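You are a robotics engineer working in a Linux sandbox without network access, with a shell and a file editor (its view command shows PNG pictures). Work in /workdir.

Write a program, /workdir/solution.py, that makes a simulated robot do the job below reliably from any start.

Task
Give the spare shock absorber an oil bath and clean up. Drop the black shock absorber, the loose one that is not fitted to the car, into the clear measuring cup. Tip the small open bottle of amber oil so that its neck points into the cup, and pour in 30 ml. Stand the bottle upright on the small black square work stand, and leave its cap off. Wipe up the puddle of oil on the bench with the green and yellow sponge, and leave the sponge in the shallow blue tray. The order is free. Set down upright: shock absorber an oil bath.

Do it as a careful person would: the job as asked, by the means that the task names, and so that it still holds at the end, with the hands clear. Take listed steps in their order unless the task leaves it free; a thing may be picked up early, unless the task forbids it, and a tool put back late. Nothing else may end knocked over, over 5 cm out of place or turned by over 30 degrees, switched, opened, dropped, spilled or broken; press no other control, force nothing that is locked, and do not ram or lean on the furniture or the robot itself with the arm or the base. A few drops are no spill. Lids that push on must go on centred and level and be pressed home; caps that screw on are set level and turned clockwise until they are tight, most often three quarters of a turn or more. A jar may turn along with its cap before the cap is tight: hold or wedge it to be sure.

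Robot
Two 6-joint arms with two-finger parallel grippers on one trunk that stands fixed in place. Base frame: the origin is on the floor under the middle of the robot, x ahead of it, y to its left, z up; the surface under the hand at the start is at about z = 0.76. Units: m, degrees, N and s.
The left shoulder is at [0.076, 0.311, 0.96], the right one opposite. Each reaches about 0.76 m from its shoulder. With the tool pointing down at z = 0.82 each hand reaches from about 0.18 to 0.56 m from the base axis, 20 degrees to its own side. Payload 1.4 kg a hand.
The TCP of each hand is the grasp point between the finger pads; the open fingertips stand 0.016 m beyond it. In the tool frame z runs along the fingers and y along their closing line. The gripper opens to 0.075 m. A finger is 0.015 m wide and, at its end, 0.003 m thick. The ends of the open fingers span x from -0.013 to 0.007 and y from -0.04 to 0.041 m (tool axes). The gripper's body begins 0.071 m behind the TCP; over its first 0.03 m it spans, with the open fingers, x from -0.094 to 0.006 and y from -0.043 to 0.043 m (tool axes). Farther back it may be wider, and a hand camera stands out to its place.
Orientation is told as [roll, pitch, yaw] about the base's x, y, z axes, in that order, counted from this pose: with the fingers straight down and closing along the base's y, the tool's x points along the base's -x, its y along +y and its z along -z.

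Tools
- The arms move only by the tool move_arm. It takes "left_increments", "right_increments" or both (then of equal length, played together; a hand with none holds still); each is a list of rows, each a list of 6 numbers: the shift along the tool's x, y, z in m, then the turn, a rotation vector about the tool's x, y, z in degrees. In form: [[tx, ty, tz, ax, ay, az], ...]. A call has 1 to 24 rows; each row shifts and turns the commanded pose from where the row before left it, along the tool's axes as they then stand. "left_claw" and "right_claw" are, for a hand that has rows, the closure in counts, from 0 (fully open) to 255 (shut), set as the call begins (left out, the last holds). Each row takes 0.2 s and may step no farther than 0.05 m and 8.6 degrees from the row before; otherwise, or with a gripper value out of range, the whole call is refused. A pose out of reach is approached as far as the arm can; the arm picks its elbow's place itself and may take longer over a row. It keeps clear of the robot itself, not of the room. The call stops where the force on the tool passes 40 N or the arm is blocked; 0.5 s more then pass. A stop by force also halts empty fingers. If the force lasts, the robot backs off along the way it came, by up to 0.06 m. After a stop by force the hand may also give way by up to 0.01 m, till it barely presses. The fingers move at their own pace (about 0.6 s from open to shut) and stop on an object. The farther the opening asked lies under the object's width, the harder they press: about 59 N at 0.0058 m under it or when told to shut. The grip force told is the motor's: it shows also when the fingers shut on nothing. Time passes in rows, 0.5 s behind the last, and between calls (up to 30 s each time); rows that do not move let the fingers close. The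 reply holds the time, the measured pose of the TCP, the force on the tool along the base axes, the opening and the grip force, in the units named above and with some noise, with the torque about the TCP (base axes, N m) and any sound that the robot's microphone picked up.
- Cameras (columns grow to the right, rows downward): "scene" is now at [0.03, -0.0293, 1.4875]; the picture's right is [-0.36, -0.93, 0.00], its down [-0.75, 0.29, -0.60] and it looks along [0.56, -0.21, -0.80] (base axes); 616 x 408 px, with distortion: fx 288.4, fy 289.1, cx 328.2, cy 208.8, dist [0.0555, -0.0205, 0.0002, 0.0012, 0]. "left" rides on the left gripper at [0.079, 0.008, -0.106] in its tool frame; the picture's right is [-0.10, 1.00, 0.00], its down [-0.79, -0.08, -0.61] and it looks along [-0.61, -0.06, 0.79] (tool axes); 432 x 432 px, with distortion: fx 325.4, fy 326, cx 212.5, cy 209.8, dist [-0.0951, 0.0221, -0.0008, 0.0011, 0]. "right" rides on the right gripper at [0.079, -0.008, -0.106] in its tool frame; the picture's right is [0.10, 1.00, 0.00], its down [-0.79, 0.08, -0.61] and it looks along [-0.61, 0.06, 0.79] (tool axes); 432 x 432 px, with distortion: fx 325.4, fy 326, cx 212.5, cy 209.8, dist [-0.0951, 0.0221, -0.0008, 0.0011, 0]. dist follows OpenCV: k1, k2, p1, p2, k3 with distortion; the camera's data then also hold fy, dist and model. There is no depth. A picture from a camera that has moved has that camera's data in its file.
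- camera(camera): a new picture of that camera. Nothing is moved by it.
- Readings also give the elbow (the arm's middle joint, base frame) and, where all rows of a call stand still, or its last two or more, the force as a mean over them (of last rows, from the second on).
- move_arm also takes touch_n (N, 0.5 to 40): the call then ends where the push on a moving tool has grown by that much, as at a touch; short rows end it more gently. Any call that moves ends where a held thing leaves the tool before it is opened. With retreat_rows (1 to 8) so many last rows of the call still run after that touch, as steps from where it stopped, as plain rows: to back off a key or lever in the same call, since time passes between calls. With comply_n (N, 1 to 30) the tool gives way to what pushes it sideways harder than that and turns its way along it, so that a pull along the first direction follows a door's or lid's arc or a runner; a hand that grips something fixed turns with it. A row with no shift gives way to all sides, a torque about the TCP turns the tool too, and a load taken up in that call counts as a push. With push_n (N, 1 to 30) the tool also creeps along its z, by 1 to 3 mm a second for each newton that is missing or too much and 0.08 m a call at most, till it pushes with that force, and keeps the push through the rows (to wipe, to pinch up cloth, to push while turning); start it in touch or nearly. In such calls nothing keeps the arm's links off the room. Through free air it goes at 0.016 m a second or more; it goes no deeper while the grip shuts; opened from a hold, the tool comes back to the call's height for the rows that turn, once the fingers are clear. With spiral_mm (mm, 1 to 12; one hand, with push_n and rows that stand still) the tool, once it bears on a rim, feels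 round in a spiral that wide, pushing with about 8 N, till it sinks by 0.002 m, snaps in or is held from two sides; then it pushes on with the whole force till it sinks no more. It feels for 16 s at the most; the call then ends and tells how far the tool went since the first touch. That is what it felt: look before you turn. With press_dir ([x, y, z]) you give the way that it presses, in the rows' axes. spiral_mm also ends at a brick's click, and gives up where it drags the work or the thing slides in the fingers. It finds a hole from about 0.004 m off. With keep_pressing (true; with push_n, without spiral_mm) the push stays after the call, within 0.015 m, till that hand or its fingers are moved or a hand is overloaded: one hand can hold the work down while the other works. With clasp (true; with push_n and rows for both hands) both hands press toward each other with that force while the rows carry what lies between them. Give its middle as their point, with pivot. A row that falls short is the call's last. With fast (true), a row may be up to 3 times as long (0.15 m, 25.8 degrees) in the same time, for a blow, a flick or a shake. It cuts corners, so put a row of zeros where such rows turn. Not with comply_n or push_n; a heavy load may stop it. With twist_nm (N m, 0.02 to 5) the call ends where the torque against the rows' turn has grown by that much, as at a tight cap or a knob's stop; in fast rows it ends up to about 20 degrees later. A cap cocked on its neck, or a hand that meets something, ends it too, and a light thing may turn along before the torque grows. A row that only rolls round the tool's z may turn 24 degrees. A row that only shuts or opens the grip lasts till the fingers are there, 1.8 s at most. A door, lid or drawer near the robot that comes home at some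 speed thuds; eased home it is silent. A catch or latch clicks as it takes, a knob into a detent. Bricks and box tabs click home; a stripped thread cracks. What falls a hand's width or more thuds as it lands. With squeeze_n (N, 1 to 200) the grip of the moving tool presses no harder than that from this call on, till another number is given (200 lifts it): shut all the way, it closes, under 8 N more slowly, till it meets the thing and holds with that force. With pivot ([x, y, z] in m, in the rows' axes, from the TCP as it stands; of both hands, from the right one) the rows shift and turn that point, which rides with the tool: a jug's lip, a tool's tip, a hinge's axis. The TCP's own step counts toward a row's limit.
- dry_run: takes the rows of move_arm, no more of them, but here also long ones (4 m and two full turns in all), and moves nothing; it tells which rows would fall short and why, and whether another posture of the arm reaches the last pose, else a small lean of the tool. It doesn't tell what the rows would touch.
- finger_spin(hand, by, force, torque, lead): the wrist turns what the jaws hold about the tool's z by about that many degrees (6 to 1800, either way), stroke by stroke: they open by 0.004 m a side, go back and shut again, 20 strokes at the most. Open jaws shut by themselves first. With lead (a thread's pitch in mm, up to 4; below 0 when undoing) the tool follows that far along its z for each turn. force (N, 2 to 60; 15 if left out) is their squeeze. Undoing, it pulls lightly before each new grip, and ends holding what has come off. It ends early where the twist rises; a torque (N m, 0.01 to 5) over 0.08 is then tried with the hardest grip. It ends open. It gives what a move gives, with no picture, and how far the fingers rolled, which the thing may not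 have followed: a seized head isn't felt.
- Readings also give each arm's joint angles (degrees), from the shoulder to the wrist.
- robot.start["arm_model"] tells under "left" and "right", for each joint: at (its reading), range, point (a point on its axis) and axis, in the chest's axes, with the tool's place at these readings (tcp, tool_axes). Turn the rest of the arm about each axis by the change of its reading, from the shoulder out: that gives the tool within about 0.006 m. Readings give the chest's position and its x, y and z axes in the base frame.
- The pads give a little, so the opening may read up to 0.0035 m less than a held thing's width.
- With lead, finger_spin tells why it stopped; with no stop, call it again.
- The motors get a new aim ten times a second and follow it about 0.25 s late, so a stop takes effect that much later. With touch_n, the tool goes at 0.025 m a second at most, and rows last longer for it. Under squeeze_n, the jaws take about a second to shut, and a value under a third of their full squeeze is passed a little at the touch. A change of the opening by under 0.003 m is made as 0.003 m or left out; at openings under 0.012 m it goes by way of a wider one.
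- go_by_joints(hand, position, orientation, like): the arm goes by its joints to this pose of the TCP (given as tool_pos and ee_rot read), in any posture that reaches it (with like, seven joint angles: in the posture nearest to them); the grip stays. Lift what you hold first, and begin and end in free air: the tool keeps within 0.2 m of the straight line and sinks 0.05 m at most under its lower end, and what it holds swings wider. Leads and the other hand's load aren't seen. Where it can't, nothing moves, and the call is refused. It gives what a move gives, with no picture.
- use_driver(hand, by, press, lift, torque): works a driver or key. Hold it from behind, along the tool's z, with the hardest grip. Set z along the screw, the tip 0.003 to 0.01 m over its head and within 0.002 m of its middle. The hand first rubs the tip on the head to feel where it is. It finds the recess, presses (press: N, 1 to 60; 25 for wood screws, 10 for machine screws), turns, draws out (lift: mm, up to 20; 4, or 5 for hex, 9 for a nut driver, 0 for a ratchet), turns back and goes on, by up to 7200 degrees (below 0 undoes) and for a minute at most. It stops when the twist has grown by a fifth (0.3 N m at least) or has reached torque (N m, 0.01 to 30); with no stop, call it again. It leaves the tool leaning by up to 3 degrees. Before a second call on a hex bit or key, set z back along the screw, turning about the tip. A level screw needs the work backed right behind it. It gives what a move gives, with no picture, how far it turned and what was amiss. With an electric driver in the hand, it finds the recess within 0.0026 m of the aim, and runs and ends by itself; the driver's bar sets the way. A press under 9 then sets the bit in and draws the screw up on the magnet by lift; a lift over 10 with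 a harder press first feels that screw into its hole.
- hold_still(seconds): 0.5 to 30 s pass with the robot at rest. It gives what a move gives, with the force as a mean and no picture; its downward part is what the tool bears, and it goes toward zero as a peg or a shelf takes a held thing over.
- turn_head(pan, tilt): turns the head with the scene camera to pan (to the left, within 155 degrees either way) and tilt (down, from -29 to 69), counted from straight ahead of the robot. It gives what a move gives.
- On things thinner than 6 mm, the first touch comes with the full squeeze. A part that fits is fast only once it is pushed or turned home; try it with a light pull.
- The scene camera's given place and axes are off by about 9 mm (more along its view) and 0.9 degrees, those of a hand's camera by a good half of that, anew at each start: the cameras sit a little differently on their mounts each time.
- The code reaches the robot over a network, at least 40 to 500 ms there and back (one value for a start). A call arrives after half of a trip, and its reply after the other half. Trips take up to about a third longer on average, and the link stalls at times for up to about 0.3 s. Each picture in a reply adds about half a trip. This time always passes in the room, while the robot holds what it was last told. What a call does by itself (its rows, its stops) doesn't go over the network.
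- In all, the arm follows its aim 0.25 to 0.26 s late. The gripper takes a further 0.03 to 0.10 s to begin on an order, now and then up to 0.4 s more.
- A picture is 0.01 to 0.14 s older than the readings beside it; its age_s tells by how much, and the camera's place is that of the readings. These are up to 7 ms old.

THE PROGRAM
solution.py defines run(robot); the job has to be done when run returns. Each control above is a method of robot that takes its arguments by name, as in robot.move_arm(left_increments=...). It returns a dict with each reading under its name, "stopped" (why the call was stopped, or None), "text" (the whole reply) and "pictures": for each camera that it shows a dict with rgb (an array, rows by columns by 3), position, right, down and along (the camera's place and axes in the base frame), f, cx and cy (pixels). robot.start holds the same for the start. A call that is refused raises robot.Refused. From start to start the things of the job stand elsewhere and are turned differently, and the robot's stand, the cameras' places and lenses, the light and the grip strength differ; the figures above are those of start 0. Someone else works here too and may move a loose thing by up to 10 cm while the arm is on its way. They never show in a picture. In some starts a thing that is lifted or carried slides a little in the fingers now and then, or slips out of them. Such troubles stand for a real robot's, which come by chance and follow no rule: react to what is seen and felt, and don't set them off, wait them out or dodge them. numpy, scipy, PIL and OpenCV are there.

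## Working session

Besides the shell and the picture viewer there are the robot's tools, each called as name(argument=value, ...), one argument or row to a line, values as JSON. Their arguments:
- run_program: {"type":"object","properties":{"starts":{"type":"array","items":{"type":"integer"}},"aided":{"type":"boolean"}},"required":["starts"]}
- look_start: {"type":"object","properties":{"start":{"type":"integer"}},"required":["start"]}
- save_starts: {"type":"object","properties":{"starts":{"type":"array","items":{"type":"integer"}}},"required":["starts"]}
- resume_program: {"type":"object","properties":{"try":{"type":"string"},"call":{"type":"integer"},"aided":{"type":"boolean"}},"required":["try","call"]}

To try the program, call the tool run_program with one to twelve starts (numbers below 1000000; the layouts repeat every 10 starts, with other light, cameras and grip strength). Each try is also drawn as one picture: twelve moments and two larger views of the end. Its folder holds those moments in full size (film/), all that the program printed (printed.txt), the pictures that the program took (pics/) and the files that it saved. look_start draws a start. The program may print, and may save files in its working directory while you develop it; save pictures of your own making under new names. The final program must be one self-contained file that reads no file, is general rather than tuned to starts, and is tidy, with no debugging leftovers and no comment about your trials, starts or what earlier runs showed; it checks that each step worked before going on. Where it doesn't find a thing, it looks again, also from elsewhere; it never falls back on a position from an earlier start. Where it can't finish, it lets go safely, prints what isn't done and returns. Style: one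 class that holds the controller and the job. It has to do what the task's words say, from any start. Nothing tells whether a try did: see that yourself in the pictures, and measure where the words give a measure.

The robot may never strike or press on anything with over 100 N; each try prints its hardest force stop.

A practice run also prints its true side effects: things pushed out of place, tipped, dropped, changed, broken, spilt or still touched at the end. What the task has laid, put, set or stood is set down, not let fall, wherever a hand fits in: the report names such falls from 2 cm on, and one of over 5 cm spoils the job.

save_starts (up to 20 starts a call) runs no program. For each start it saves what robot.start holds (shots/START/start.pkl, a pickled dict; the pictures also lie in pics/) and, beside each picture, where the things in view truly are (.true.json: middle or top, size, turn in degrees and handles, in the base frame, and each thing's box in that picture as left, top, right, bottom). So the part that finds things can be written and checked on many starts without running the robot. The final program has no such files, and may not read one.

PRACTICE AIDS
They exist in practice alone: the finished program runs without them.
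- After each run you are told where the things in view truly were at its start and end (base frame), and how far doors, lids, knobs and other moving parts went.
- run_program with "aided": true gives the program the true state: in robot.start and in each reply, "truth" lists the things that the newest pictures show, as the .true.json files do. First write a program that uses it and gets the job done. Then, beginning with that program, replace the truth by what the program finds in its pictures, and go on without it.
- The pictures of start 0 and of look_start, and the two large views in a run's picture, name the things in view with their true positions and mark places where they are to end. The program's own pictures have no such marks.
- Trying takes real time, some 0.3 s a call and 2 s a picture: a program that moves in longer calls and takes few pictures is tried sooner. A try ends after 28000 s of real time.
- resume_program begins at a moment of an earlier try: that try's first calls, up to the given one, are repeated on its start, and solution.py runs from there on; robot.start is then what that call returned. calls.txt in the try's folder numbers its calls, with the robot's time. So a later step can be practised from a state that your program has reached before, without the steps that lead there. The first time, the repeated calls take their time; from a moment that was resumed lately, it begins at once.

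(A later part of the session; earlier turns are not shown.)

run_program(
  starts=[0,10,20],
  aided=true,
)

```text
start 0: the program ran to its end; ended at 92 s after 68 calls; force stops 0; side effects: parts tray was pushed out of place; parts tray is still touched; sponge is still touched; picture: runs/014_start0/film.png
truly, at the start (base frame, m): shock absorber middle [0.368, 0.114, 0.768], turned 28.0 degrees; measuring cup middle [0.504, 0.145, 0.79], turned 62.0 degrees; shock oil bottle middle [0.584, -0.058, 0.814], turned -125.0 degrees; car work stand top [0.62, 0.1, 0.81], turned 180.0 degrees; sponge middle [0.422, -0.133, 0.776]; parts tray middle [0.564, -0.188, 0.77], turned 76.0 degrees; battery pack middle [0.655, -0.17, 0.771], turned -94.0 degrees; electric motor middle [0.755, -0.32, 0.787], turned -90.0 degrees; battery pack middle [0.725, -0.16, 0.771], turned -87.0 degrees; electric motor middle [0.755, -0.38, 0.787], turned -90.0 degrees; oil bottle cap middle [0.66, -0.02, 0.768], turned -90.0 degrees; charger mode dial middle [0.831, -0.235, 0.81], turned to 0.0 degrees (shut 0.0, open 120.0); soldering iron middle [0.75, -0.538, 0.794], turned -90.0 degrees
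truly, at the end (base frame, m): shock absorber middle [0.368, 0.114, 0.768], turned 28.0 degrees; measuring cup middle [0.504, 0.145, 0.79], turned 62.0 degrees; shock oil bottle middle [0.584, -0.058, 0.814], turned -125.0 degrees; car work stand top [0.62, 0.1, 0.81], turned 180.0 degrees; sponge middle [0.557, -0.191, 0.847]; parts tray middle [0.557, -0.191, 0.831], turned 76.0 degrees; battery pack middle [0.655, -0.17, 0.771], turned -94.0 degrees; battery pack middle [0.725, -0.16, 0.771], turned -87.0 degrees; oil bottle cap middle [0.66, -0.02, 0.768], turned -90.0 degrees; electric motor middle [0.755, -0.32, 0.787], turned -90.0 degrees; motor wire middle [0.651, -0.412, 0.762], turned -80.0 degrees; charger mode dial middle [0.831, -0.235, 0.81], turned to 0.0 degrees (shut 0.0, open 120.0); electric motor middle [0.755, -0.38, 0.787], turned -90.0 degrees; car work stand middle [0.62, 0.1, 0.785], turned -90.0 degrees; battery charger middle [0.885, -0.28, 0.79], turned -90.0 degrees; front left car wheel middle [0.794, 0.074, 0.793], turned to -0.0 degrees (shut 0.0, open 360.0)
truly, parts that move: charger mode dial turns from 0 (shut) to 120 (open) degrees: 0 at the start, 0 to 0 on the way, 0 at the end; front left car wheel turns from 0 (shut) to 360 (open) degrees: -0 at the start, -0 to -0 on the way, -0 at the end; front suspension arm turns from 0 (shut) to 6 (open) degrees: -0 at the start, -0 to -0 on the way, -0 at the end; front suspension arm turns from 0 (shut) to 6 (open) degrees: -0 at the start, -0 to -0 on the way, -0 at the end; front right car wheel turns from 0 (shut) to 360 (open) degrees: -0 at the start, -0 to -0 on the way, -0 at the end; front suspension arm turns from 0 (shut) to 6 (open) degrees: -0 at the start, -0 to -0 on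 the way, -0 at the end; left steering hub turns from -18 (shut) to 18 (open) degrees: -0 at the start, -0 to -0 on the way, -0 at the end; right steering hub turns from -18 (shut) to 18 (open) degrees: -0 at the start, -0 to -0 on the way, -0 at the end
stopped stopped in row 1 (left hand): the force on the tool changed by as much as was asked; the commanded pose now lies on the row's line, as far along as the tool got

start 10: the program ran to its end; ended at 93 s after 69 calls; force stops 0; side effects: none; picture: runs/014_start10/film.png
truly, at the start (base frame, m): shock absorber middle [0.368, 0.114, 0.768], turned 28.0 degrees; measuring cup middle [0.504, 0.145, 0.79], turned 62.0 degrees; shock oil bottle middle [0.584, -0.058, 0.814], turned -125.0 degrees; car work stand top [0.62, 0.1, 0.81], turned 180.0 degrees; sponge middle [0.422, -0.133, 0.776]; parts tray middle [0.564, -0.188, 0.77], turned 76.0 degrees; battery pack middle [0.655, -0.17, 0.771], turned -94.0 degrees; electric motor middle [0.755, -0.32, 0.787], turned -90.0 degrees; battery pack middle [0.725, -0.16, 0.771], turned -87.0 degrees; electric motor middle [0.755, -0.38, 0.787], turned -90.0 degrees; oil bottle cap middle [0.66, -0.02, 0.768], turned -90.0 degrees; charger mode dial middle [0.831, -0.235, 0.81], turned to 0.0 degrees (shut 0.0, open 120.0); car work stand middle [0.62, 0.1, 0.785], turned -90.0 degrees
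truly, at the end (base frame, m): shock absorber middle [0.368, 0.114, 0.768], turned 28.0 degrees; measuring cup middle [0.504, 0.145, 0.79], turned 62.0 degrees; shock oil bottle middle [0.584, -0.058, 0.814], turned -125.0 degrees; car work stand top [0.62, 0.1, 0.81], turned 180.0 degrees; sponge middle [0.579, -0.195, 0.79]; parts tray middle [0.575, -0.194, 0.77], turned 77.0 degrees; battery pack middle [0.655, -0.17, 0.771], turned -94.0 degrees; battery pack middle [0.725, -0.16, 0.771], turned -87.0 degrees; oil bottle cap middle [0.66, -0.02, 0.768], turned -90.0 degrees; electric motor middle [0.755, -0.32, 0.787], turned -90.0 degrees; charger mode dial middle [0.831, -0.235, 0.81], turned to 0.0 degrees (shut 0.0, open 120.0); electric motor middle [0.755, -0.38, 0.787], turned -90.0 degrees; car work stand middle [0.62, 0.1, 0.785], turned -90.0 degrees; battery charger middle [0.885, -0.28, 0.79], turned -90.0 degrees; front left car wheel middle [0.794, 0.074, 0.793], turned to -0.0 degrees (shut 0.0, open 360.0); left steering hub middle [0.8, 0.09, 0.792], turned to -0.0 degrees (shut -18.0, open 18.0)
truly, parts that move: charger mode dial turns from 0 (shut) to 120 (open) degrees: 0 at the start, 0 to 0 on the way, 0 at the end; front left car wheel turns from 0 (shut) to 360 (open) degrees: -0 at the start, -0 to -0 on the way, -0 at the end; front suspension arm turns from 0 (shut) to 6 (open) degrees: -0 at the start, -0 to -0 on the way, -0 at the end; front suspension arm turns from 0 (shut) to 6 (open) degrees: -0 at the start, -0 to -0 on the way, -0 at the end; front right car wheel turns from 0 (shut) to 360 (open) degrees: -0 at the start, -0 to -0 on the way, -0 at the end; left steering hub turns from -18 (shut) to 18 (open) degrees: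 -0 at the start, -0 to -0 on the way, -0 at the end; right steering hub turns from -18 (shut) to 18 (open) degrees: -0 at the start, -0 to -0 on the way, -0 at the end; charger start key slides from 0 (shut) to 2 (open) mm: -0 at the start, -0 to -0 on the way, -0 at the end
stopped stopped in row 5 (left hand): the force on the tool changed by as much as was asked; the commanded pose now lies on the row's line, as far along as the tool got

start 20: the program ran to its end; ended at 117 s after 70 calls; force stops 0; side effects: none; picture: runs/014_start20/film.png
truly, at the start (base frame, m): shock absorber middle [0.368, 0.114, 0.768], turned 28.0 degrees; measuring cup middle [0.504, 0.145, 0.79], turned 62.0 degrees; shock oil bottle middle [0.584, -0.058, 0.814], turned -125.0 degrees; car work stand top [0.62, 0.1, 0.81], turned 180.0 degrees; sponge middle [0.422, -0.133, 0.776]; parts tray middle [0.564, -0.188, 0.77], turned 76.0 degrees; car work stand middle [0.62, 0.1, 0.785], turned -90.0 degrees
truly, at the end (base frame, m): shock absorber middle [0.368, 0.114, 0.768], turned 28.0 degrees; measuring cup middle [0.506, 0.144, 0.79], turned 62.0 degrees; shock oil bottle middle [0.584, -0.058, 0.814], turned -125.0 degrees; car work stand top [0.62, 0.1, 0.81], turned 180.0 degrees; sponge middle [0.562, -0.187, 0.782]; parts tray middle [0.562, -0.187, 0.77], turned 76.0 degrees; battery pack middle [0.655, -0.17, 0.771], turned -94.0 degrees; battery pack middle [0.725, -0.16, 0.771], turned -87.0 degrees; oil bottle cap middle [0.66, -0.02, 0.768], turned -90.0 degrees; electric motor middle [0.755, -0.32, 0.787], turned -90.0 degrees; charger mode dial middle [0.831, -0.235, 0.81], turned to 0.0 degrees (shut 0.0, open 120.0); electric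 motor middle [0.755, -0.38, 0.787], turned -90.0 degrees; car work stand middle [0.62, 0.1, 0.785], turned -90.0 degrees; battery charger middle [0.885, -0.28, 0.79], turned -90.0 degrees; front left car wheel middle [0.794, 0.074, 0.793], turned to -0.0 degrees (shut 0.0, open 360.0); front suspension arm middle [0.795, 0.109, 0.782], turned to -0.0 degrees (shut 0.0, open 6.0)
truly, parts that move: front left car wheel turns from 0 (shut) to 360 (open) degrees: -0 at the start, -0 to -0 on the way, -0 at the end; front suspension arm turns from 0 (shut) to 6 (open) degrees: -0 at the start, -0 to -0 on the way, -0 at the end; front suspension arm turns from 0 (shut) to 6 (open) degrees: -0 at the start, -0 to -0 on the way, -0 at the end; right steering hub turns from -18 (shut) to 18 (open) degrees: -0 at the start, -0 to -0 on the way, -0 at the end; front right car wheel turns from 0 (shut) to 360 (open) degrees: -0 at the start, -0 to -0 on the way, -0 at the end; left steering hub turns from -18 (shut) to 18 (open) degrees: -0 at the start, -0 to -0 on the way, -0 at the end; kitchen scale tare button slides from 0 (shut) to 2 (open) mm: -0 at the start, -0 to -0 on the way, -0 at the end; charger mode dial turns from 0 (shut) to 120 (open) degrees: 0 at the start, 0 to 0 on the way, 0 at the end
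stopped stopped in row 7 (left hand): the force on the tool changed by as much as was asked; the commanded pose now lies on the row's line, as far along as the tool got
stopped stopped in row 2 (right hand): the held thing left the tool; the commanded pose is now the measured one
```

```bash
cd /workdir; ls -ld --time-style=full-iso runs/01[2-4]*/log.pkl; for r in runs/01[2-4]*; do cat $r/out.txt | sed "s/'size': \[[^]]*\], //g; s/'name'[^,]*,//g" | cut -c1-190; done
```

```text
-rw-r--r-- 1 agent agent 11893336 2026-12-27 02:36:39.182490801 +0000 runs/014_start0/log.pkl
-rw-r--r-- 1 agent agent 11895086 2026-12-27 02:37:18.570492462 +0000 runs/014_start10/log.pkl
-rw-r--r-- 1 agent agent 11894454 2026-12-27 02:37:31.590493012 +0000 runs/014_start20/log.pkl
var 0
above 12.2 [0.3781 0.1196 0.8021] 0.075 0.0 [4.1, -1.8, -1.5] [0.368, 0.114, 0.768] 0 28.0 [0.76, 0.776] None
touch 13.9 [0.3776 0.1198 0.7999] 0.0491 0.0 [0.6, 0.1, -1.0] [0.368, 0.114, 0.768] 0 28.0 [0.76, 0.776] stopped in row 1 (left hand): the force on the tool changed by as much as was asked; 
back 15.3 [0.377  0.1206 0.8029] 0.0491 0.1 [-1.0, 0.0, -1.6] [0.368, 0.114, 0.768] 0 28.0 [0.76, 0.776] None
grip 19.1 [0.3789 0.1202 0.8056] 0.0 33.5 [-0.2, -0.3, -1.0] [0.368, 0.114, 0.768] 0 28.0 [0.76, 0.776] None
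lift 21.2 [0.3771 0.1212 0.9211] 0.0 34.1 [0.8, 0.3, -1.2] [0.368, 0.114, 0.768] 0 28.0 [0.76, 0.776] None
over 25.7 [0.5035 0.1454 0.8897] 0.0 34.0 [3.4, -0.3, -1.5] [0.368, 0.114, 0.768] 0 28.0 [0.76, 0.776] None
in 34.2 [0.6388 0.1761 0.9225] 0.0 33.5 [0.0, -0.6, 2.6] [0.368, 0.114, 0.768] 0 28.0 [0.76, 0.776] None
open 35.8 [0.6387 0.1759 0.9221] 0.0279 0.0 [0.7, -0.2, 1.8] [0.368, 0.114, 0.768] 0 28.0 [0.76, 0.776] None
away 37.5 [0.6296 0.1772 0.9917] 0.0279 0.0 [-0.2, 0.2, -2.3] [0.368, 0.114, 0.768] 0 28.0 [0.76, 0.776] None
{ 'centre': [0.504, 0.145, 0.79], 'yaw': 62.0, 'tilt': 0, 'foot_top_z': [0.76, 0.82]}
at 49.1 [ 0.4222 -0.1373  0.788 ] 0.075 0.1 [-2.3, -0.8, 2.4] [0.422, -0.133, 0.776] None None 0.792 None
grip 51.7 [ 0.4224 -0.1368  0.7875] 0.0473 5.0 [-1.4, -0.4, 2.5] [0.422, -0.134, 0.776] None None 0.792 None
lift 53.2 [ 0.4205 -0.1387  0.8331] 0.0473 4.4 [0.9, 1.3, -2.1] [0.42, -0.135, 0.819] None None 0.837 None
down 58.7 [ 0.4389 -0.0206  0.7875] 0.0473 5.0 [-0.4, -0.5, 4.0] [0.437, -0.018, 0.776] None None 0.793 None
wiped 61.6 [0.4438 0.0609 0.7899] 0.0473 5.5 [-4.1, -6.2, 2.8] [0.444, 0.061, 0.776] None None 0.793 None
down 68.3 [0.4392 0.0679 0.7858] 0.0473 5.4 [-3.5, -2.3, 6.0] [0.435, 0.071, 0.776] None None 0.793 None
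wiped 70.6 [0.4516 0.0116 0.7891] 0.0473 4.8 [3.7, 5.4, 0.4] [0.45, 0.019, 0.777] None None 0.794 None
down 76.8 [0.4092 0.0445 0.7884] 0.0473 5.0 [-1.1, 0.0, 5.3] [0.408, 0.047, 0.776] None None 0.792 None
wiped 79.1 [0.4651 0.0462 0.7889] 0.0473 5.2 [-6.2, -3.5, 3.9] [0.461, 0.051, 0.776] None None 0.793 None
[ 10.9683  59.7979  36.7973  74.6703  71.9374 -63.6407] [ 10.9683  61.3473  54.3854  55.5328  71.9374 -63.6407]
over 86.7 [ 0.5637 -0.1904  0.8244] 0.0473 4.9 [0.8, 0.3, 1.3] [0.564, -0.188, 0.81] None None 0.83 None
in 88.7 [ 0.5637 -0.1908  0.7942] 0.0473 4.5 [0.4, -0.6, 3.3] [0.563, -0.188, 0.784] None None 0.808 None
away 91.8 [ 0.5581 -0.1925  0.8542] 0.0629 0.0 [-0.4, -0.1, -1.9] [0.557, -0.191, 0.847] None None 0.872 None
{ 'centre': [0.557, -0.191, 0.831], 'yaw': 76.0, 'tilt': 3, 'foot_top_z': [0.818, 0.843]}
var 1
above 11.6 [0.3789 0.1195 0.8037] 0.075 0.1 [-0.8, 1.4, 2.1] [0.368, 0.114, 0.768] 0 28.0 [0.76, 0.776] None
touch 13.5 [0.3786 0.1188 0.7917] 0.049 0.0 [0.1, -0.3, 0.9] [0.368, 0.114, 0.768] 0 28.0 [0.76, 0.776] stopped in row 5 (left hand): the force on the tool changed by as much as was asked; t
back 14.7 [0.3794 0.1184 0.794 ] 0.049 0.1 [2.8, -0.1, -1.8] [0.368, 0.114, 0.768] 0 28.0 [0.76, 0.776] None
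grip 18.6 [0.3794 0.1178 0.7957] 0.0 33.4 [-2.4, 1.0, -1.9] [0.368, 0.114, 0.768] 0 28.0 [0.76, 0.776] None
lift 20.6 [0.3791 0.1192 0.9104] 0.0 33.9 [-0.5, -0.3, -2.4] [0.368, 0.114, 0.768] 0 28.0 [0.76, 0.776] None
over 24.9 [0.5035 0.145  0.8886] 0.0 33.5 [3.2, -2.0, -0.9] [0.368, 0.114, 0.768] 0 28.0 [0.76, 0.776] None
in 30.0 [0.638  0.1748 0.9203] 0.0 33.3 [0.1, -0.4, 2.6] [0.368, 0.114, 0.768] 0 28.0 [0.76, 0.776] None
open 31.5 [0.6379 0.1748 0.9201] 0.0279 0.0 [0.7, 0.0, 2.5] [0.368, 0.114, 0.768] 0 28.0 [0.76, 0.776] None
away 33.1 [0.6301 0.1755 0.9907] 0.0279 0.1 [2.0, 0.1, -1.4] [0.368, 0.114, 0.768] 0 28.0 [0.76, 0.776] None
{ 'centre': [0.504, 0.145, 0.79], 'yaw': 62.0, 'tilt': 0, 'foot_top_z': [0.76, 0.82]}
at 44.4 [ 0.4214 -0.137   0.7882] 0.075 0.0 [3.2, 1.9, -1.3] [0.422, -0.133, 0.776] None None 0.792 None
grip 46.9 [ 0.4218 -0.1365  0.7886] 0.0414 6.2 [2.1, 0.4, -0.7] [0.422, -0.133, 0.777] None None 0.793 None
lift 48.3 [ 0.4224 -0.138   0.837 ] 0.0412 5.0 [0.0, 0.3, -1.0] [0.422, -0.134, 0.821] None None 0.84 None
down 54.3 [ 0.4416 -0.0202  0.7851] 0.0416 6.9 [0.8, 1.2, 6.8] [0.44, -0.016, 0.776] None None 0.793 None
wiped 57.2 [0.4479 0.0598 0.7899] 0.0414 6.2 [-4.6, -7.1, 4.5] [0.449, 0.059, 0.776] None None 0.794 None
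down 64.0 [0.44   0.0706 0.7873] 0.0416 6.9 [-7.1, -5.8, 5.6] [0.438, 0.074, 0.776] None None 0.793 None
wiped 66.4 [0.4497 0.0174 0.7895] 0.0414 5.7 [3.4, 4.8, 2.8] [0.448, 0.026, 0.777] None None 0.795 None
down 73.7 [0.4099 0.0464 0.7866] 0.0416 6.8 [-2.5, -3.5, 5.9] [0.409, 0.049, 0.776] None None 0.792 None
wiped 75.9 [0.4629 0.0495 0.7893] 0.0414 6.4 [-6.8, -3.8, 3.8] [0.459, 0.055, 0.776] None None 0.794 None
[ 10.9495  59.6844  36.9674  74.6198  71.9346 -63.6603] [ 10.9495  61.2574  54.5121  55.502   71.9346 -63.6603]
over 87.3 [ 0.5661 -0.191   0.829 ] 0.0412 5.3 [-6.4, 0.0, -0.7] [0.566, -0.188, 0.813] None None 0.834 None
in 89.4 [ 0.5645 -0.1904  0.7943] 0.0414 5.8 [-6.3, -0.4, 4.3] [0.565, -0.188, 0.782] None None 0.8 None
away 92.4 [ 0.5581 -0.1938  0.855 ] 0.0663 0.0 [-8.8, -1.1, -1.6] [0.579, -0.195, 0.79] None None 0.811 None
{ 'centre': [0.575, -0.194, 0.77], 'yaw': 77.0, 'tilt': 0, 'foot_top_z': [0.76, 0.78]}
var 2
above 14.4 [0.3783 0.1194 0.8037] 0.0751 0.1 [-0.1, 0.5, 1.9] [0.368, 0.114, 0.768] 0 28.0 [0.76, 0.776] None
touch 17.4 [0.3799 0.1201 0.7911] 0.0488 0.1 [1.5, -0.7, 0.3] [0.368, 0.114, 0.768] 0 28.0 [0.76, 0.776] stopped in row 7 (left hand): the force on the tool changed by as much as was asked; 
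back 19.3 [0.3798 0.1204 0.7923] 0.0488 0.0 [2.2, -0.2, -1.6] [0.368, 0.114, 0.768] 0 28.0 [0.76, 0.776] None
grip 23.4 [0.3812 0.1208 0.7935] 0.0 33.8 [-1.3, -0.2, -1.6] [0.368, 0.114, 0.768] 0 28.0 [0.76, 0.776] None
lift 25.7 [0.3803 0.1196 0.9122] 0.0 33.9 [-4.0, 2.1, -0.7] [0.368, 0.114, 0.768] 0 28.0 [0.76, 0.776] None
over 31.0 [0.5065 0.1447 0.8895] 0.0 33.9 [2.9, -1.7, -0.8] [0.368, 0.114, 0.768] 0 28.0 [0.76, 0.776] None
in 43.5 [0.6441 0.1756 0.9208] 0.0 34.2 [-0.8, -0.4, 1.9] [0.368, 0.114, 0.768] 0 28.0 [0.76, 0.776] None
open 45.7 [0.644  0.175  0.9193] 0.0281 0.0 [-2.6, 0.9, 0.4] [0.368, 0.114, 0.768] 0 28.0 [0.76, 0.776] None
away 47.6 [0.6346 0.1749 0.9904] 0.0281 0.1 [-0.7, 0.8, -1.8] [0.368, 0.114, 0.768] 0 28.0 [0.76, 0.776] None
{ 'centre': [0.506, 0.144, 0.79], 'yaw': 62.0, 'tilt': 0, 'foot_top_z': [0.76, 0.82]}
at 60.1 [ 0.4228 -0.1373  0.7876] 0.0751 0.1 [3.8, 1.7, -0.7] [0.422, -0.133, 0.776] None None 0.792 None
grip 63.3 [ 0.4236 -0.137   0.7905] 0.0366 7.1 [-0.3, -0.1, -0.8] [0.423, -0.133, 0.777] None None 0.795 None
lift 65.0 [ 0.4236 -0.1362  0.8394] 0.0366 6.7 [-1.7, -1.1, -2.1] [0.423, -0.133, 0.824] None None 0.843 None
down 72.7 [ 0.4405 -0.0189  0.7871] 0.0366 8.2 [-3.4, -2.8, 5.7] [0.439, -0.016, 0.776] None None 0.793 None
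wiped 75.6 [0.4463 0.054  0.7878] 0.0366 7.2 [-3.9, -7.2, 6.3] [0.447, 0.053, 0.776] None None 0.794 None
down 84.3 [0.4407 0.0713 0.7895] 0.0366 7.6 [-5.6, -5.6, 4.5] [0.438, 0.076, 0.776] None None 0.793 None
wiped 87.1 [0.4447 0.0093 0.7925] 0.0366 7.0 [3.7, 5.0, 1.2] [0.443, 0.016, 0.778] None None 0.796 None
down 96.2 [0.4114 0.046  0.7876] 0.0366 7.8 [-1.3, -0.9, 7.3] [0.408, 0.051, 0.776] None None 0.793 None
wiped 98.5 [0.4555 0.0493 0.787 ] 0.0366 8.3 [-6.9, -2.7, 8.0] [0.45, 0.055, 0.776] None None 0.794 None
[ 10.9581  59.8027  36.7349  74.7311  71.9359 -63.6514] [ 10.9581  61.3236  54.3808  55.5644  71.9359 -63.6514]
over 109.7 [ 0.5655 -0.1902  0.8249] 0.0366 6.7 [-2.1, -0.2, -0.4] [0.566, -0.188, 0.809] None None 0.83 None
in 112.2 [ 0.5642 -0.1899  0.796 ] 0.0366 7.1 [-6.7, -1.3, 1.0] [0.565, -0.188, 0.783] None None 0.802 None
away 115.9 [ 0.5638 -0.1905  0.874 ] 0.0666 0.1 [1.5, -0.4, 1.3] [0.562, -0.187, 0.782] None None 0.8 None
{ 'centre': [0.562, -0.187, 0.77], 'yaw': 76.0, 'tilt': 0, 'foot_top_z': [0.76, 0.78]}
```

```bash
cd /workdir; ls; ls dev tmp runs; cat dev/base.py
```

```text
dev
pics
runs
shots
solution.py
start0
tmp
dev:
base.py
ff.py
x1.py
x2.py
x3.py
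x4.py
x5.py
x6.py

runs:
002_start0
003_start0
004_start0
005_start0
006_start0
007_start1
008_start0
009_start0
010_start0
011_start0
014_start0
014_start10
014_start20

tmp:
a.png
b.png
e1.py
e2.py
e3.py
e3b.py
e4.py
mont.py
show.py
util.py
import numpy as np, cv2, pickle, time
from scipy.spatial.transform import Rotation as Ro
from scipy.optimize import least_squares
np.set_printoptions(precision=4,suppress=True,linewidth=200)
DOWN=np.diag([-1.,1.,-1.])
def rot(axis,deg):
    a=np.asarray(axis,float); return Ro.from_rotvec(a/np.linalg.norm(a)*np.radians(deg)).as_matrix()
X,Y,Z=np.eye(3)
def rpy2R(r): return Ro.from_euler('xyz',r,degrees=True).as_matrix()@DOWN
def R2rpy(R): return Ro.from_matrix(R@DOWN).as_euler('xyz',degrees=True)
def rv(R): return np.degrees(Ro.from_matrix(R).as_rotvec())
def hand(yaw,lean=0,side=0): return rot(Z,yaw)@rot(X,side)@rot(Y,-lean)@DOWN
IDX=[0,1,3,4,5,6]
def START(robot):
    return robot.start if "arm_model" in robot.start else pickle.load(open("/workdir/shots/0/start.pkl","rb"))
class Kin:
    def __init__(s,start,side):
        m=start['arm_model'][side]; c=np.array(start['chest position']); A=np.array(start['chest axes']).T
        s.at=np.array(m['at'])[IDX]; s.rng=np.array(m['range'])[IDX]
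        s.pt=np.array(m['point'])[IDX]@A.T+c; s.ax=np.array(m['axis'])[IDX]@A.T
        s.ax/=np.linalg.norm(s.ax,axis=1)[:,None]
        s.p0=A@np.array(m['tcp'])+c; s.R0=Ro.from_matrix(A@np.array(m['tool_axes']).T).as_matrix()
        s.sg=np.sign(s.ax[0,2])
        s.l1=np.linalg.norm(s.pt[2]-s.pt[1]); s.l2=np.linalg.norm(s.pt[3]-s.pt[2])
        s.r0=np.linalg.norm((s.pt[1]-s.pt[0])[:2])
        d=s.pt[3]-s.pt[2]; u=np.cross(s.ax[1],Z)
        s.bend=s.at[1]+s.at[2]-np.degrees(np.arctan2(d@u,d[2]))
        W=s.pt[5]+s.ax[5]*((s.pt[4]-s.pt[5])@s.ax[5])
        s.l3=np.linalg.norm(W-s.pt[3]); s.w=s.R0.T@(W-s.p0)
    def fk(s,q,full=False):
        R=np.eye(3); t=np.zeros(3); pts=[];axs=[]
        for i in range(6):
            pts.append(R@s.pt[i]+t); axs.append(R@s.ax[i])
            r=rot(s.ax[i],q[i]-s.at[i]); t=R@(s.pt[i]-r@s.pt[i])+t; R=R@r
        if full: return R@s.R0,R@s.p0+t,np.array(pts),np.array(axs)
        return R@s.R0,R@s.p0+t
    def ik(s,R,p):
        W=p+R@s.w; d=W-s.pt[0]; a=np.arctan2(d[1],d[0])
        L=rot(Z,-np.degrees(a))@R; z=L[:,2]
        pitch=np.arctan2(z[0],z[2])%(2*np.pi); yaw=np.arcsin(np.clip(z[1],-1,1))
        x0=np.array([np.cos(pitch),0,-np.sin(pitch)])
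        roll=np.arctan2(np.cross(x0,L[:,0])@z,x0@L[:,0])
        r=np.hypot(d[0],d[1])-s.r0-s.l3*np.sin(pitch); h=W[2]-s.pt[1][2]-s.l3*np.cos(pitch)
        D=np.hypot(r,h); c=(D*D-s.l1**2-s.l2**2)/(2*s.l1*s.l2)
        if abs(c)>1: return None
        e=np.arccos(c); sh=np.arctan2(r,h)-np.arctan2(s.l2*np.sin(e),s.l1+s.l2*np.cos(e))
        q2,q3=np.degrees(sh),np.degrees(e)+s.bend
        return np.array([s.sg*np.degrees(a),q2,q3,np.degrees(pitch)-q2-q3,90-s.sg*np.degrees(yaw),s.sg*np.degrees(roll)])
    def margin(s,q):
        if q is None: return -99
        lo=s.rng[:,0].copy(); lo[2]=s.bend+10
        return min((q-lo).min(),(s.rng[:,1]-q).min())
class Base:
    def __init__(s,robot):
        s.robot=robot; s.r=robot.start; s.kin={k:Kin(START(robot),k) for k in('left','right')}
        s.cmd={k:s.pose(k) for k in s.kin}; s.log=[]; s.truth={}
        s.note(robot.start)
    def note(s,r):
        for t in r.get('truth',[]) or []: s.truth[t['name']]=t
        if 't' in r: s.r=r
        return r
    def pose(s,k): return rpy2R(s.r[k+'_ee_rot']),np.array(s.r[k+'_tool_pos'])
    def q(s,k): return np.array(s.r[k+'_joint angles'])[IDX]
    def play(s,k,poses,claw=None,**kw):
        R,p=s.cmd[k]; rows=[]; ps=[]
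        for R1,p1 in poses:
            rows.append([*map(float,R.T@(p1-p)),*map(float,rv(R.T@R1))]); R,p=R1,p1; ps.append((R,p))
        for i in range(0,len(rows),24):
            a={k+'_increments':rows[i:i+24],**kw}
            if claw is not None: a[k+'_claw']=int(claw)
            r=s.note(s.robot.move_arm(**a))
            if r['stopped']:
                print('stopped',r['stopped']); s.cmd[k]=s.pose(k); return r
            s.cmd[k]=ps[min(i+24,len(rows))-1]
        return r
    def line(s,k,R1,p1,step=0.03,turn=7,frm=None):
        R,p=frm or s.cmd[k]; w=rv(R.T@R1); p1=np.array(p1,float)
        n=max(1,int(np.ceil(max(np.linalg.norm(p1-p)/step,np.linalg.norm(w)/turn))))
        return [(R@Ro.from_rotvec(np.radians(w*i/n)).as_matrix(),p+(p1-p)*i/n) for i in range(1,n+1)]
    def go(s,k,R1,p1,step=0.03,turn=7,claw=None,**kw): return s.play(k,s.line(k,R1,p1,step,turn),claw,**kw)
    def goj(s,k,R1,p1,step=0.04,turn=8):
        K=s.kin[k]; q0=K.ik(*s.cmd[k]); q1=K.ik(R1,np.array(p1,float))
        n=1
        while True:
            P=[K.fk(q0+(q1-q0)*i/n) for i in range(1,n)]+[(R1,np.array(p1,float))]
            Q=[s.cmd[k]]+P
            if all(np.linalg.norm(a[1]-b[1])<step and np.linalg.norm(rv(a[0].T@b[0]))<turn for a,b in zip(Q,P)): break
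            n+=1
        return s.play(k,P)
    def settle(s,k,R1,p1,n=2):
        for _ in range(n):
            R,p=s.pose(k); Rc,pc=s.cmd[k]
            if np.linalg.norm(p1-p)<0.001: break
            s.go(k,R1@R.T@Rc,pc+p1-p)
    def grip(s,k,claw,**kw): return s.play(k,[s.cmd[k]]*2,claw,**kw)
    def pic(s,c,tag=''):
        r=s.note(s.robot.camera(camera=c)); p=r['pictures'][c]
        s.log.append(dict(tag=tag,cam=c,pic=p,r={a:b for a,b in s.r.items() if a not in('pictures','text','arm_model')},truth=r.get('truth'),cmd=dict(s.cmd)))
        return p
    def rec(s,tag=''):
        s.log.append(dict(tag=tag,cam=None,r={a:b for a,b in s.r.items() if a not in('pictures','text','arm_model')},truth=s.r.get('truth'),cmd=dict(s.cmd)))
    def save(s):
        pickle.dump(dict(start=s.robot.start,log=s.log),open('log.pkl','wb'))
    def qr(s,k):
        return s.kin[k].ik(*s.pose(k))
    def qc(s,k):
        return s.kin[k].ik(*s.cmd[k])
    def toq(s,k,q,n=1,**kw):
        q0=s.qc(k); return s.play(k,[s.kin[k].fk(q0+(q-q0)*i/n) for i in range(1,n+1)],**kw)
def P(*a):
    with open('out.txt','a') as f: print(*a,file=f)
```

```bash
cd /workdir; cat dev/ff.py; cat dev/x6.py; cat tmp/show.py tmp/util.py tmp/mont.py
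```

```text
FR=np.array([0.2,0.7,0.4,0.25,0.28,0.33]); BI=np.array([0,0.05,-0.25,0.15,0,0])
class FF(Base):
    def __init__(s,robot):
        super().__init__(robot); s.off={k:np.zeros(6) for k in s.kin}; s.aim={k:s.qr(k) for k in s.kin}
    def path(s,k,Q,claw=None,rest=1,**kw):
        q=s.qr(k); lag=s.qc(k)-q; out=[]
        for q1 in Q:
            d=q1-q; lag=np.where(d>0,np.maximum(lag,np.minimum(lag+5*d,BI+FR)),np.minimum(lag,np.maximum(lag+5*d,BI-FR)))
            out.append(s.kin[k].fk(q1+lag)); q=q1
        return s.play(k,out+[out[-1]]*rest,claw,**kw)
    def lin(s,k,R,p,step=0.02,turn=5,**kw):
        return s.path(k,[s.kin[k].ik(*a)-s.off[k] for a in s.line(k,R,p,step,turn,frm=s.true(k))],**kw)
    def true(s,k): return s.kin[k].fk(s.qr(k)+s.off[k])
    def fine(s,k,R,p,tol=0.0015,n=5):
        for i in range(n):
            if np.linalg.norm(s.true(k)[1]-p)<tol: break
            s.path(k,[s.kin[k].ik(R,p)-s.off[k]])
        return i,np.linalg.norm(s.true(k)[1]-p)
def pourpose(theta,beta,az,tau,lip,h=0.055):
    RB=rot(Z,az)@rot(Y,tau)@rot(Z,-beta)
    o=lip-RB@(rot(Z,beta)@[0.0085,0,0.108])
    return RB@hand(0,90-theta),o+RB@[0,0,h]
def bt(s):
    return s.truth['shock oil bottle'], s.truth['measuring cup']
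def run(robot):
    s=FF(robot); var={-21.1:0,-9.0:1}.get(robot.start['head pan, tilt'][0],2); P('var',var)
    def st(tag,k,n):
        t=s.truth[n]; R,p=s.pose(k)
        P(tag,s.r['t'],p,s.r[k+'_opening'],s.r[k+'_grip_force'],s.r[k+'_contact_force'],t['centre'],t.get('tilt'),t.get('yaw'),t.get('foot_top_z',t.get('top_z')),s.r['stopped'])
    s.goj('left',hand(0,0),[0.25,0.5,1.03]); s.goj('right',hand(0,0),[0.25,-0.5,1.03])
    s.note(robot.turn_head(pan=0,tilt=55)); s.pic('scene','scene')
    k='left'; n='shock absorber'; t=s.truth[n]; c=np.array(t['centre']); a=rot(Z,28)@X; R=hand(28,-15)
    p=c+a*0.012; s.goj(k,R,p+[0,0,0.11]); s.pic(k,'shock')
    s.lin(k,R,p+[0,0,0.035]); s.fine(k,R,p+[0,0,0.035]); s.pic(k,'shock'); st('above',k,n)
    s.lin(k,R,p+[0,0,-0.012],step=0.004,touch_n=[4,6,8][var],claw=90); st('touch',k,n); s.pic(k,'shock')
    R1,p1=s.pose(k); s.lin(k,R1,p1+[0,0,0.002]); st('back',k,n)
    s.grip(k,255,squeeze_n=20); st('grip',k,n)
    s.lin(k,R1,p1+[0,0,0.12]); st('lift',k,n); s.pic(k,'shock')
    cup=np.array(s.truth['measuring cup']['centre']); R=hand(-20,57); p=np.r_[cup[:2],0.89]; s.goj(k,R,p); s.fine(k,R,p); st('over',k,n); s.pic(k,'shock')
    d=cup-np.array(s.truth[n]['centre']); p=s.pose(k)[1]+[d[0],d[1],d[2]+0.010]
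    s.lin(k,R,p+[0,0,0.05]); s.fine(k,R,p+[0,0,0.05]); s.lin(k,R,p,step=0.008); st('in',k,n); s.pic(k,'shock')
    s.grip(k,160); st('open',k,n); s.lin(k,R,p+[-0.01,0,0.07]); st('away',k,n); s.pic(k,'shock'); P(s.truth['measuring cup'])
    s.goj(k,hand(-70,30),[0.37,0.27,0.93])
    k='right'; n='sponge'; c=np.array(s.truth[n]['centre']); R=hand(-6,20)
    p=np.r_[c[:2],0.87]; s.goj(k,R,p); s.pic(k,'sponge')
    p=np.r_[c[:2]-[0,0.004],0.788]; s.lin(k,R,p,step=0.015); s.fine(k,R,p); st('at',k,n)
    s.grip(k,[90,110,130][var]); s.grip(k,[90,110,130][var]); st('grip',k,n); z=s.pose(k)[1][2]
    s.lin(k,R,p+[0,0,0.05]); st('lift',k,n); s.pic(k,'sponge')
    zz=z-[0.0,0.003,0.006][var]
    for i,(a,b) in enumerate((([0.44,-0.02],[0.44,0.07]),([0.44,0.07],[0.44,0.0]),([0.41,0.045],[0.47,0.045]))):
        s.lin(k,R,np.r_[a,z+0.04]); s.lin(k,R,np.r_[a,zz],step=0.01); s.fine(k,R,np.r_[a,zz],n=2); st('down',k,n)
        s.lin(k,R,np.r_[b,zz],step=0.01); st('wiped',k,n)
        s.lin(k,R,np.r_[b,z+0.06]); s.pic('left','wipe')
    t=s.truth['parts tray']; c=np.array(t['centre']); R=hand(76,20); p=np.r_[c[:2],0.88]; P(s.kin[k].ik(R,p),s.kin[k].ik(R,p-[0,0,0.09]))
    s.goj(k,R,p); s.pic(k,'tray'); s.pic('scene','end')
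    d=c-np.array(s.truth[n]['centre']); p=s.pose(k)[1]+[d[0],d[1],d[2]+0.009]
    s.lin(k,R,p+[0,0,0.03]); s.fine(k,R,p+[0,0,0.03]); st('over',k,n); s.pic(k,'tray'); s.lin(k,R,p,step=0.008); st('in',k,n); s.grip(k,30); s.lin(k,R,p+[0,0,0.08]); st('away',k,n); s.pic(k,'tray')
    P(s.truth['parts tray']); s.save()
import sys,pickle,cv2,numpy as np
sys.path.insert(0,'tmp')
from mont import mont
# usage: show.py run cols scale flip tags...
D=pickle.load(open(sys.argv[1]+'/log.pkl','rb'))
tags=sys.argv[5:]
L=[l for l in D['log'] if l['cam'] and (not tags or l['tag'] in tags)]
ims=[l['pic']['rgb'][:,:,::-1] for l in L]
if sys.argv[4]=='1': ims=[i[::-1,::-1] if l['cam']!='scene' else i for i,l in zip(ims,L)]
mont([np.ascontiguousarray(i) for i in ims],int(sys.argv[2]),'tmp/a.png',float(sys.argv[3]),labels=[f"{l['tag']} {l['cam']} {l['r']['t']}" for l in L])
import json,pickle,numpy as np,cv2,sys
sys.path.insert(0,'/workdir/tmp')
from mont import mont
def things(s):
    T={}
    for c in ['scene','left','right']:
        for t in json.load(open(f'/workdir/shots/{s%10}/pics/000_{c}.true.json'))['things']: T.setdefault(t['name'],t)
    return T
def shot(s): return pickle.load(open(f'/workdir/shots/{s}/start.pkl','rb'))
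def proj(P,pic,R=None,t=None):
    if R is None: R=np.array([pic['right'],pic['down'],pic['along']]).T; t=pic['position']
    c=(np.asarray(P,float)-t)@R; x=c[...,0]/c[...,2]; y=c[...,1]/c[...,2]; r=x*x+y*y
    k1,k2,p1,p2,k3=pic['dist']; g=1+k1*r+k2*r*r+k3*r**3
    return np.stack([pic['cx']+pic['f']*(x*g+2*p1*x*y+p2*(r+2*x*x)),pic['cy']+pic['fy']*(y*g+p1*(r+2*y*y)+2*p2*x*y)],-1)
def topview(pic,z=0.76,x=(0.28,0.82),y=(-0.42,0.42),res=0.002):
    xs=np.arange(x[1],x[0],-res); ys=np.arange(y[1],y[0],-res)
    G=np.stack([*np.meshgrid(xs,ys,indexing='ij'),np.full((len(xs),len(ys)),z)],-1)
    uv=proj(G,pic).astype(np.float32)
    return cv2.remap(pic['rgb'],uv[...,0],uv[...,1],cv2.INTER_LINEAR),G
import sys,cv2,numpy as np
def mont(files,cols,out,scale=1,crop=None,labels=None):
    ims=[]
    for i,f in enumerate(files):
        im=cv2.imread(f) if isinstance(f,str) else f.copy()
        if crop: im=im[crop[1]:crop[3],crop[0]:crop[2]]
        im=cv2.resize(im,None,fx=scale,fy=scale,interpolation=cv2.INTER_CUBIC if scale>1 else cv2.INTER_AREA)
        lab=labels[i] if labels else (f[-28:] if isinstance(f,str) else str(i))
        cv2.putText(im,lab,(4,14),cv2.FONT_HERSHEY_SIMPLEX,0.45,(0,255,255),1)
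        ims.append(im)
    h=max(i.shape[0] for i in ims);w=max(i.shape[1] for i in ims)
    rows=(len(ims)+cols-1)//cols
    M=np.zeros((rows*h,cols*w,3),np.uint8)
    for i,im in enumerate(ims):
        M[i//cols*h:i//cols*h+im.shape[0],i%cols*w:i%cols*w+im.shape[1]]=im
    cv2.imwrite(out,M)
if __name__=='__main__':
    mont(sys.argv[4:],int(sys.argv[2]),sys.argv[1],float(sys.argv[3]))
```

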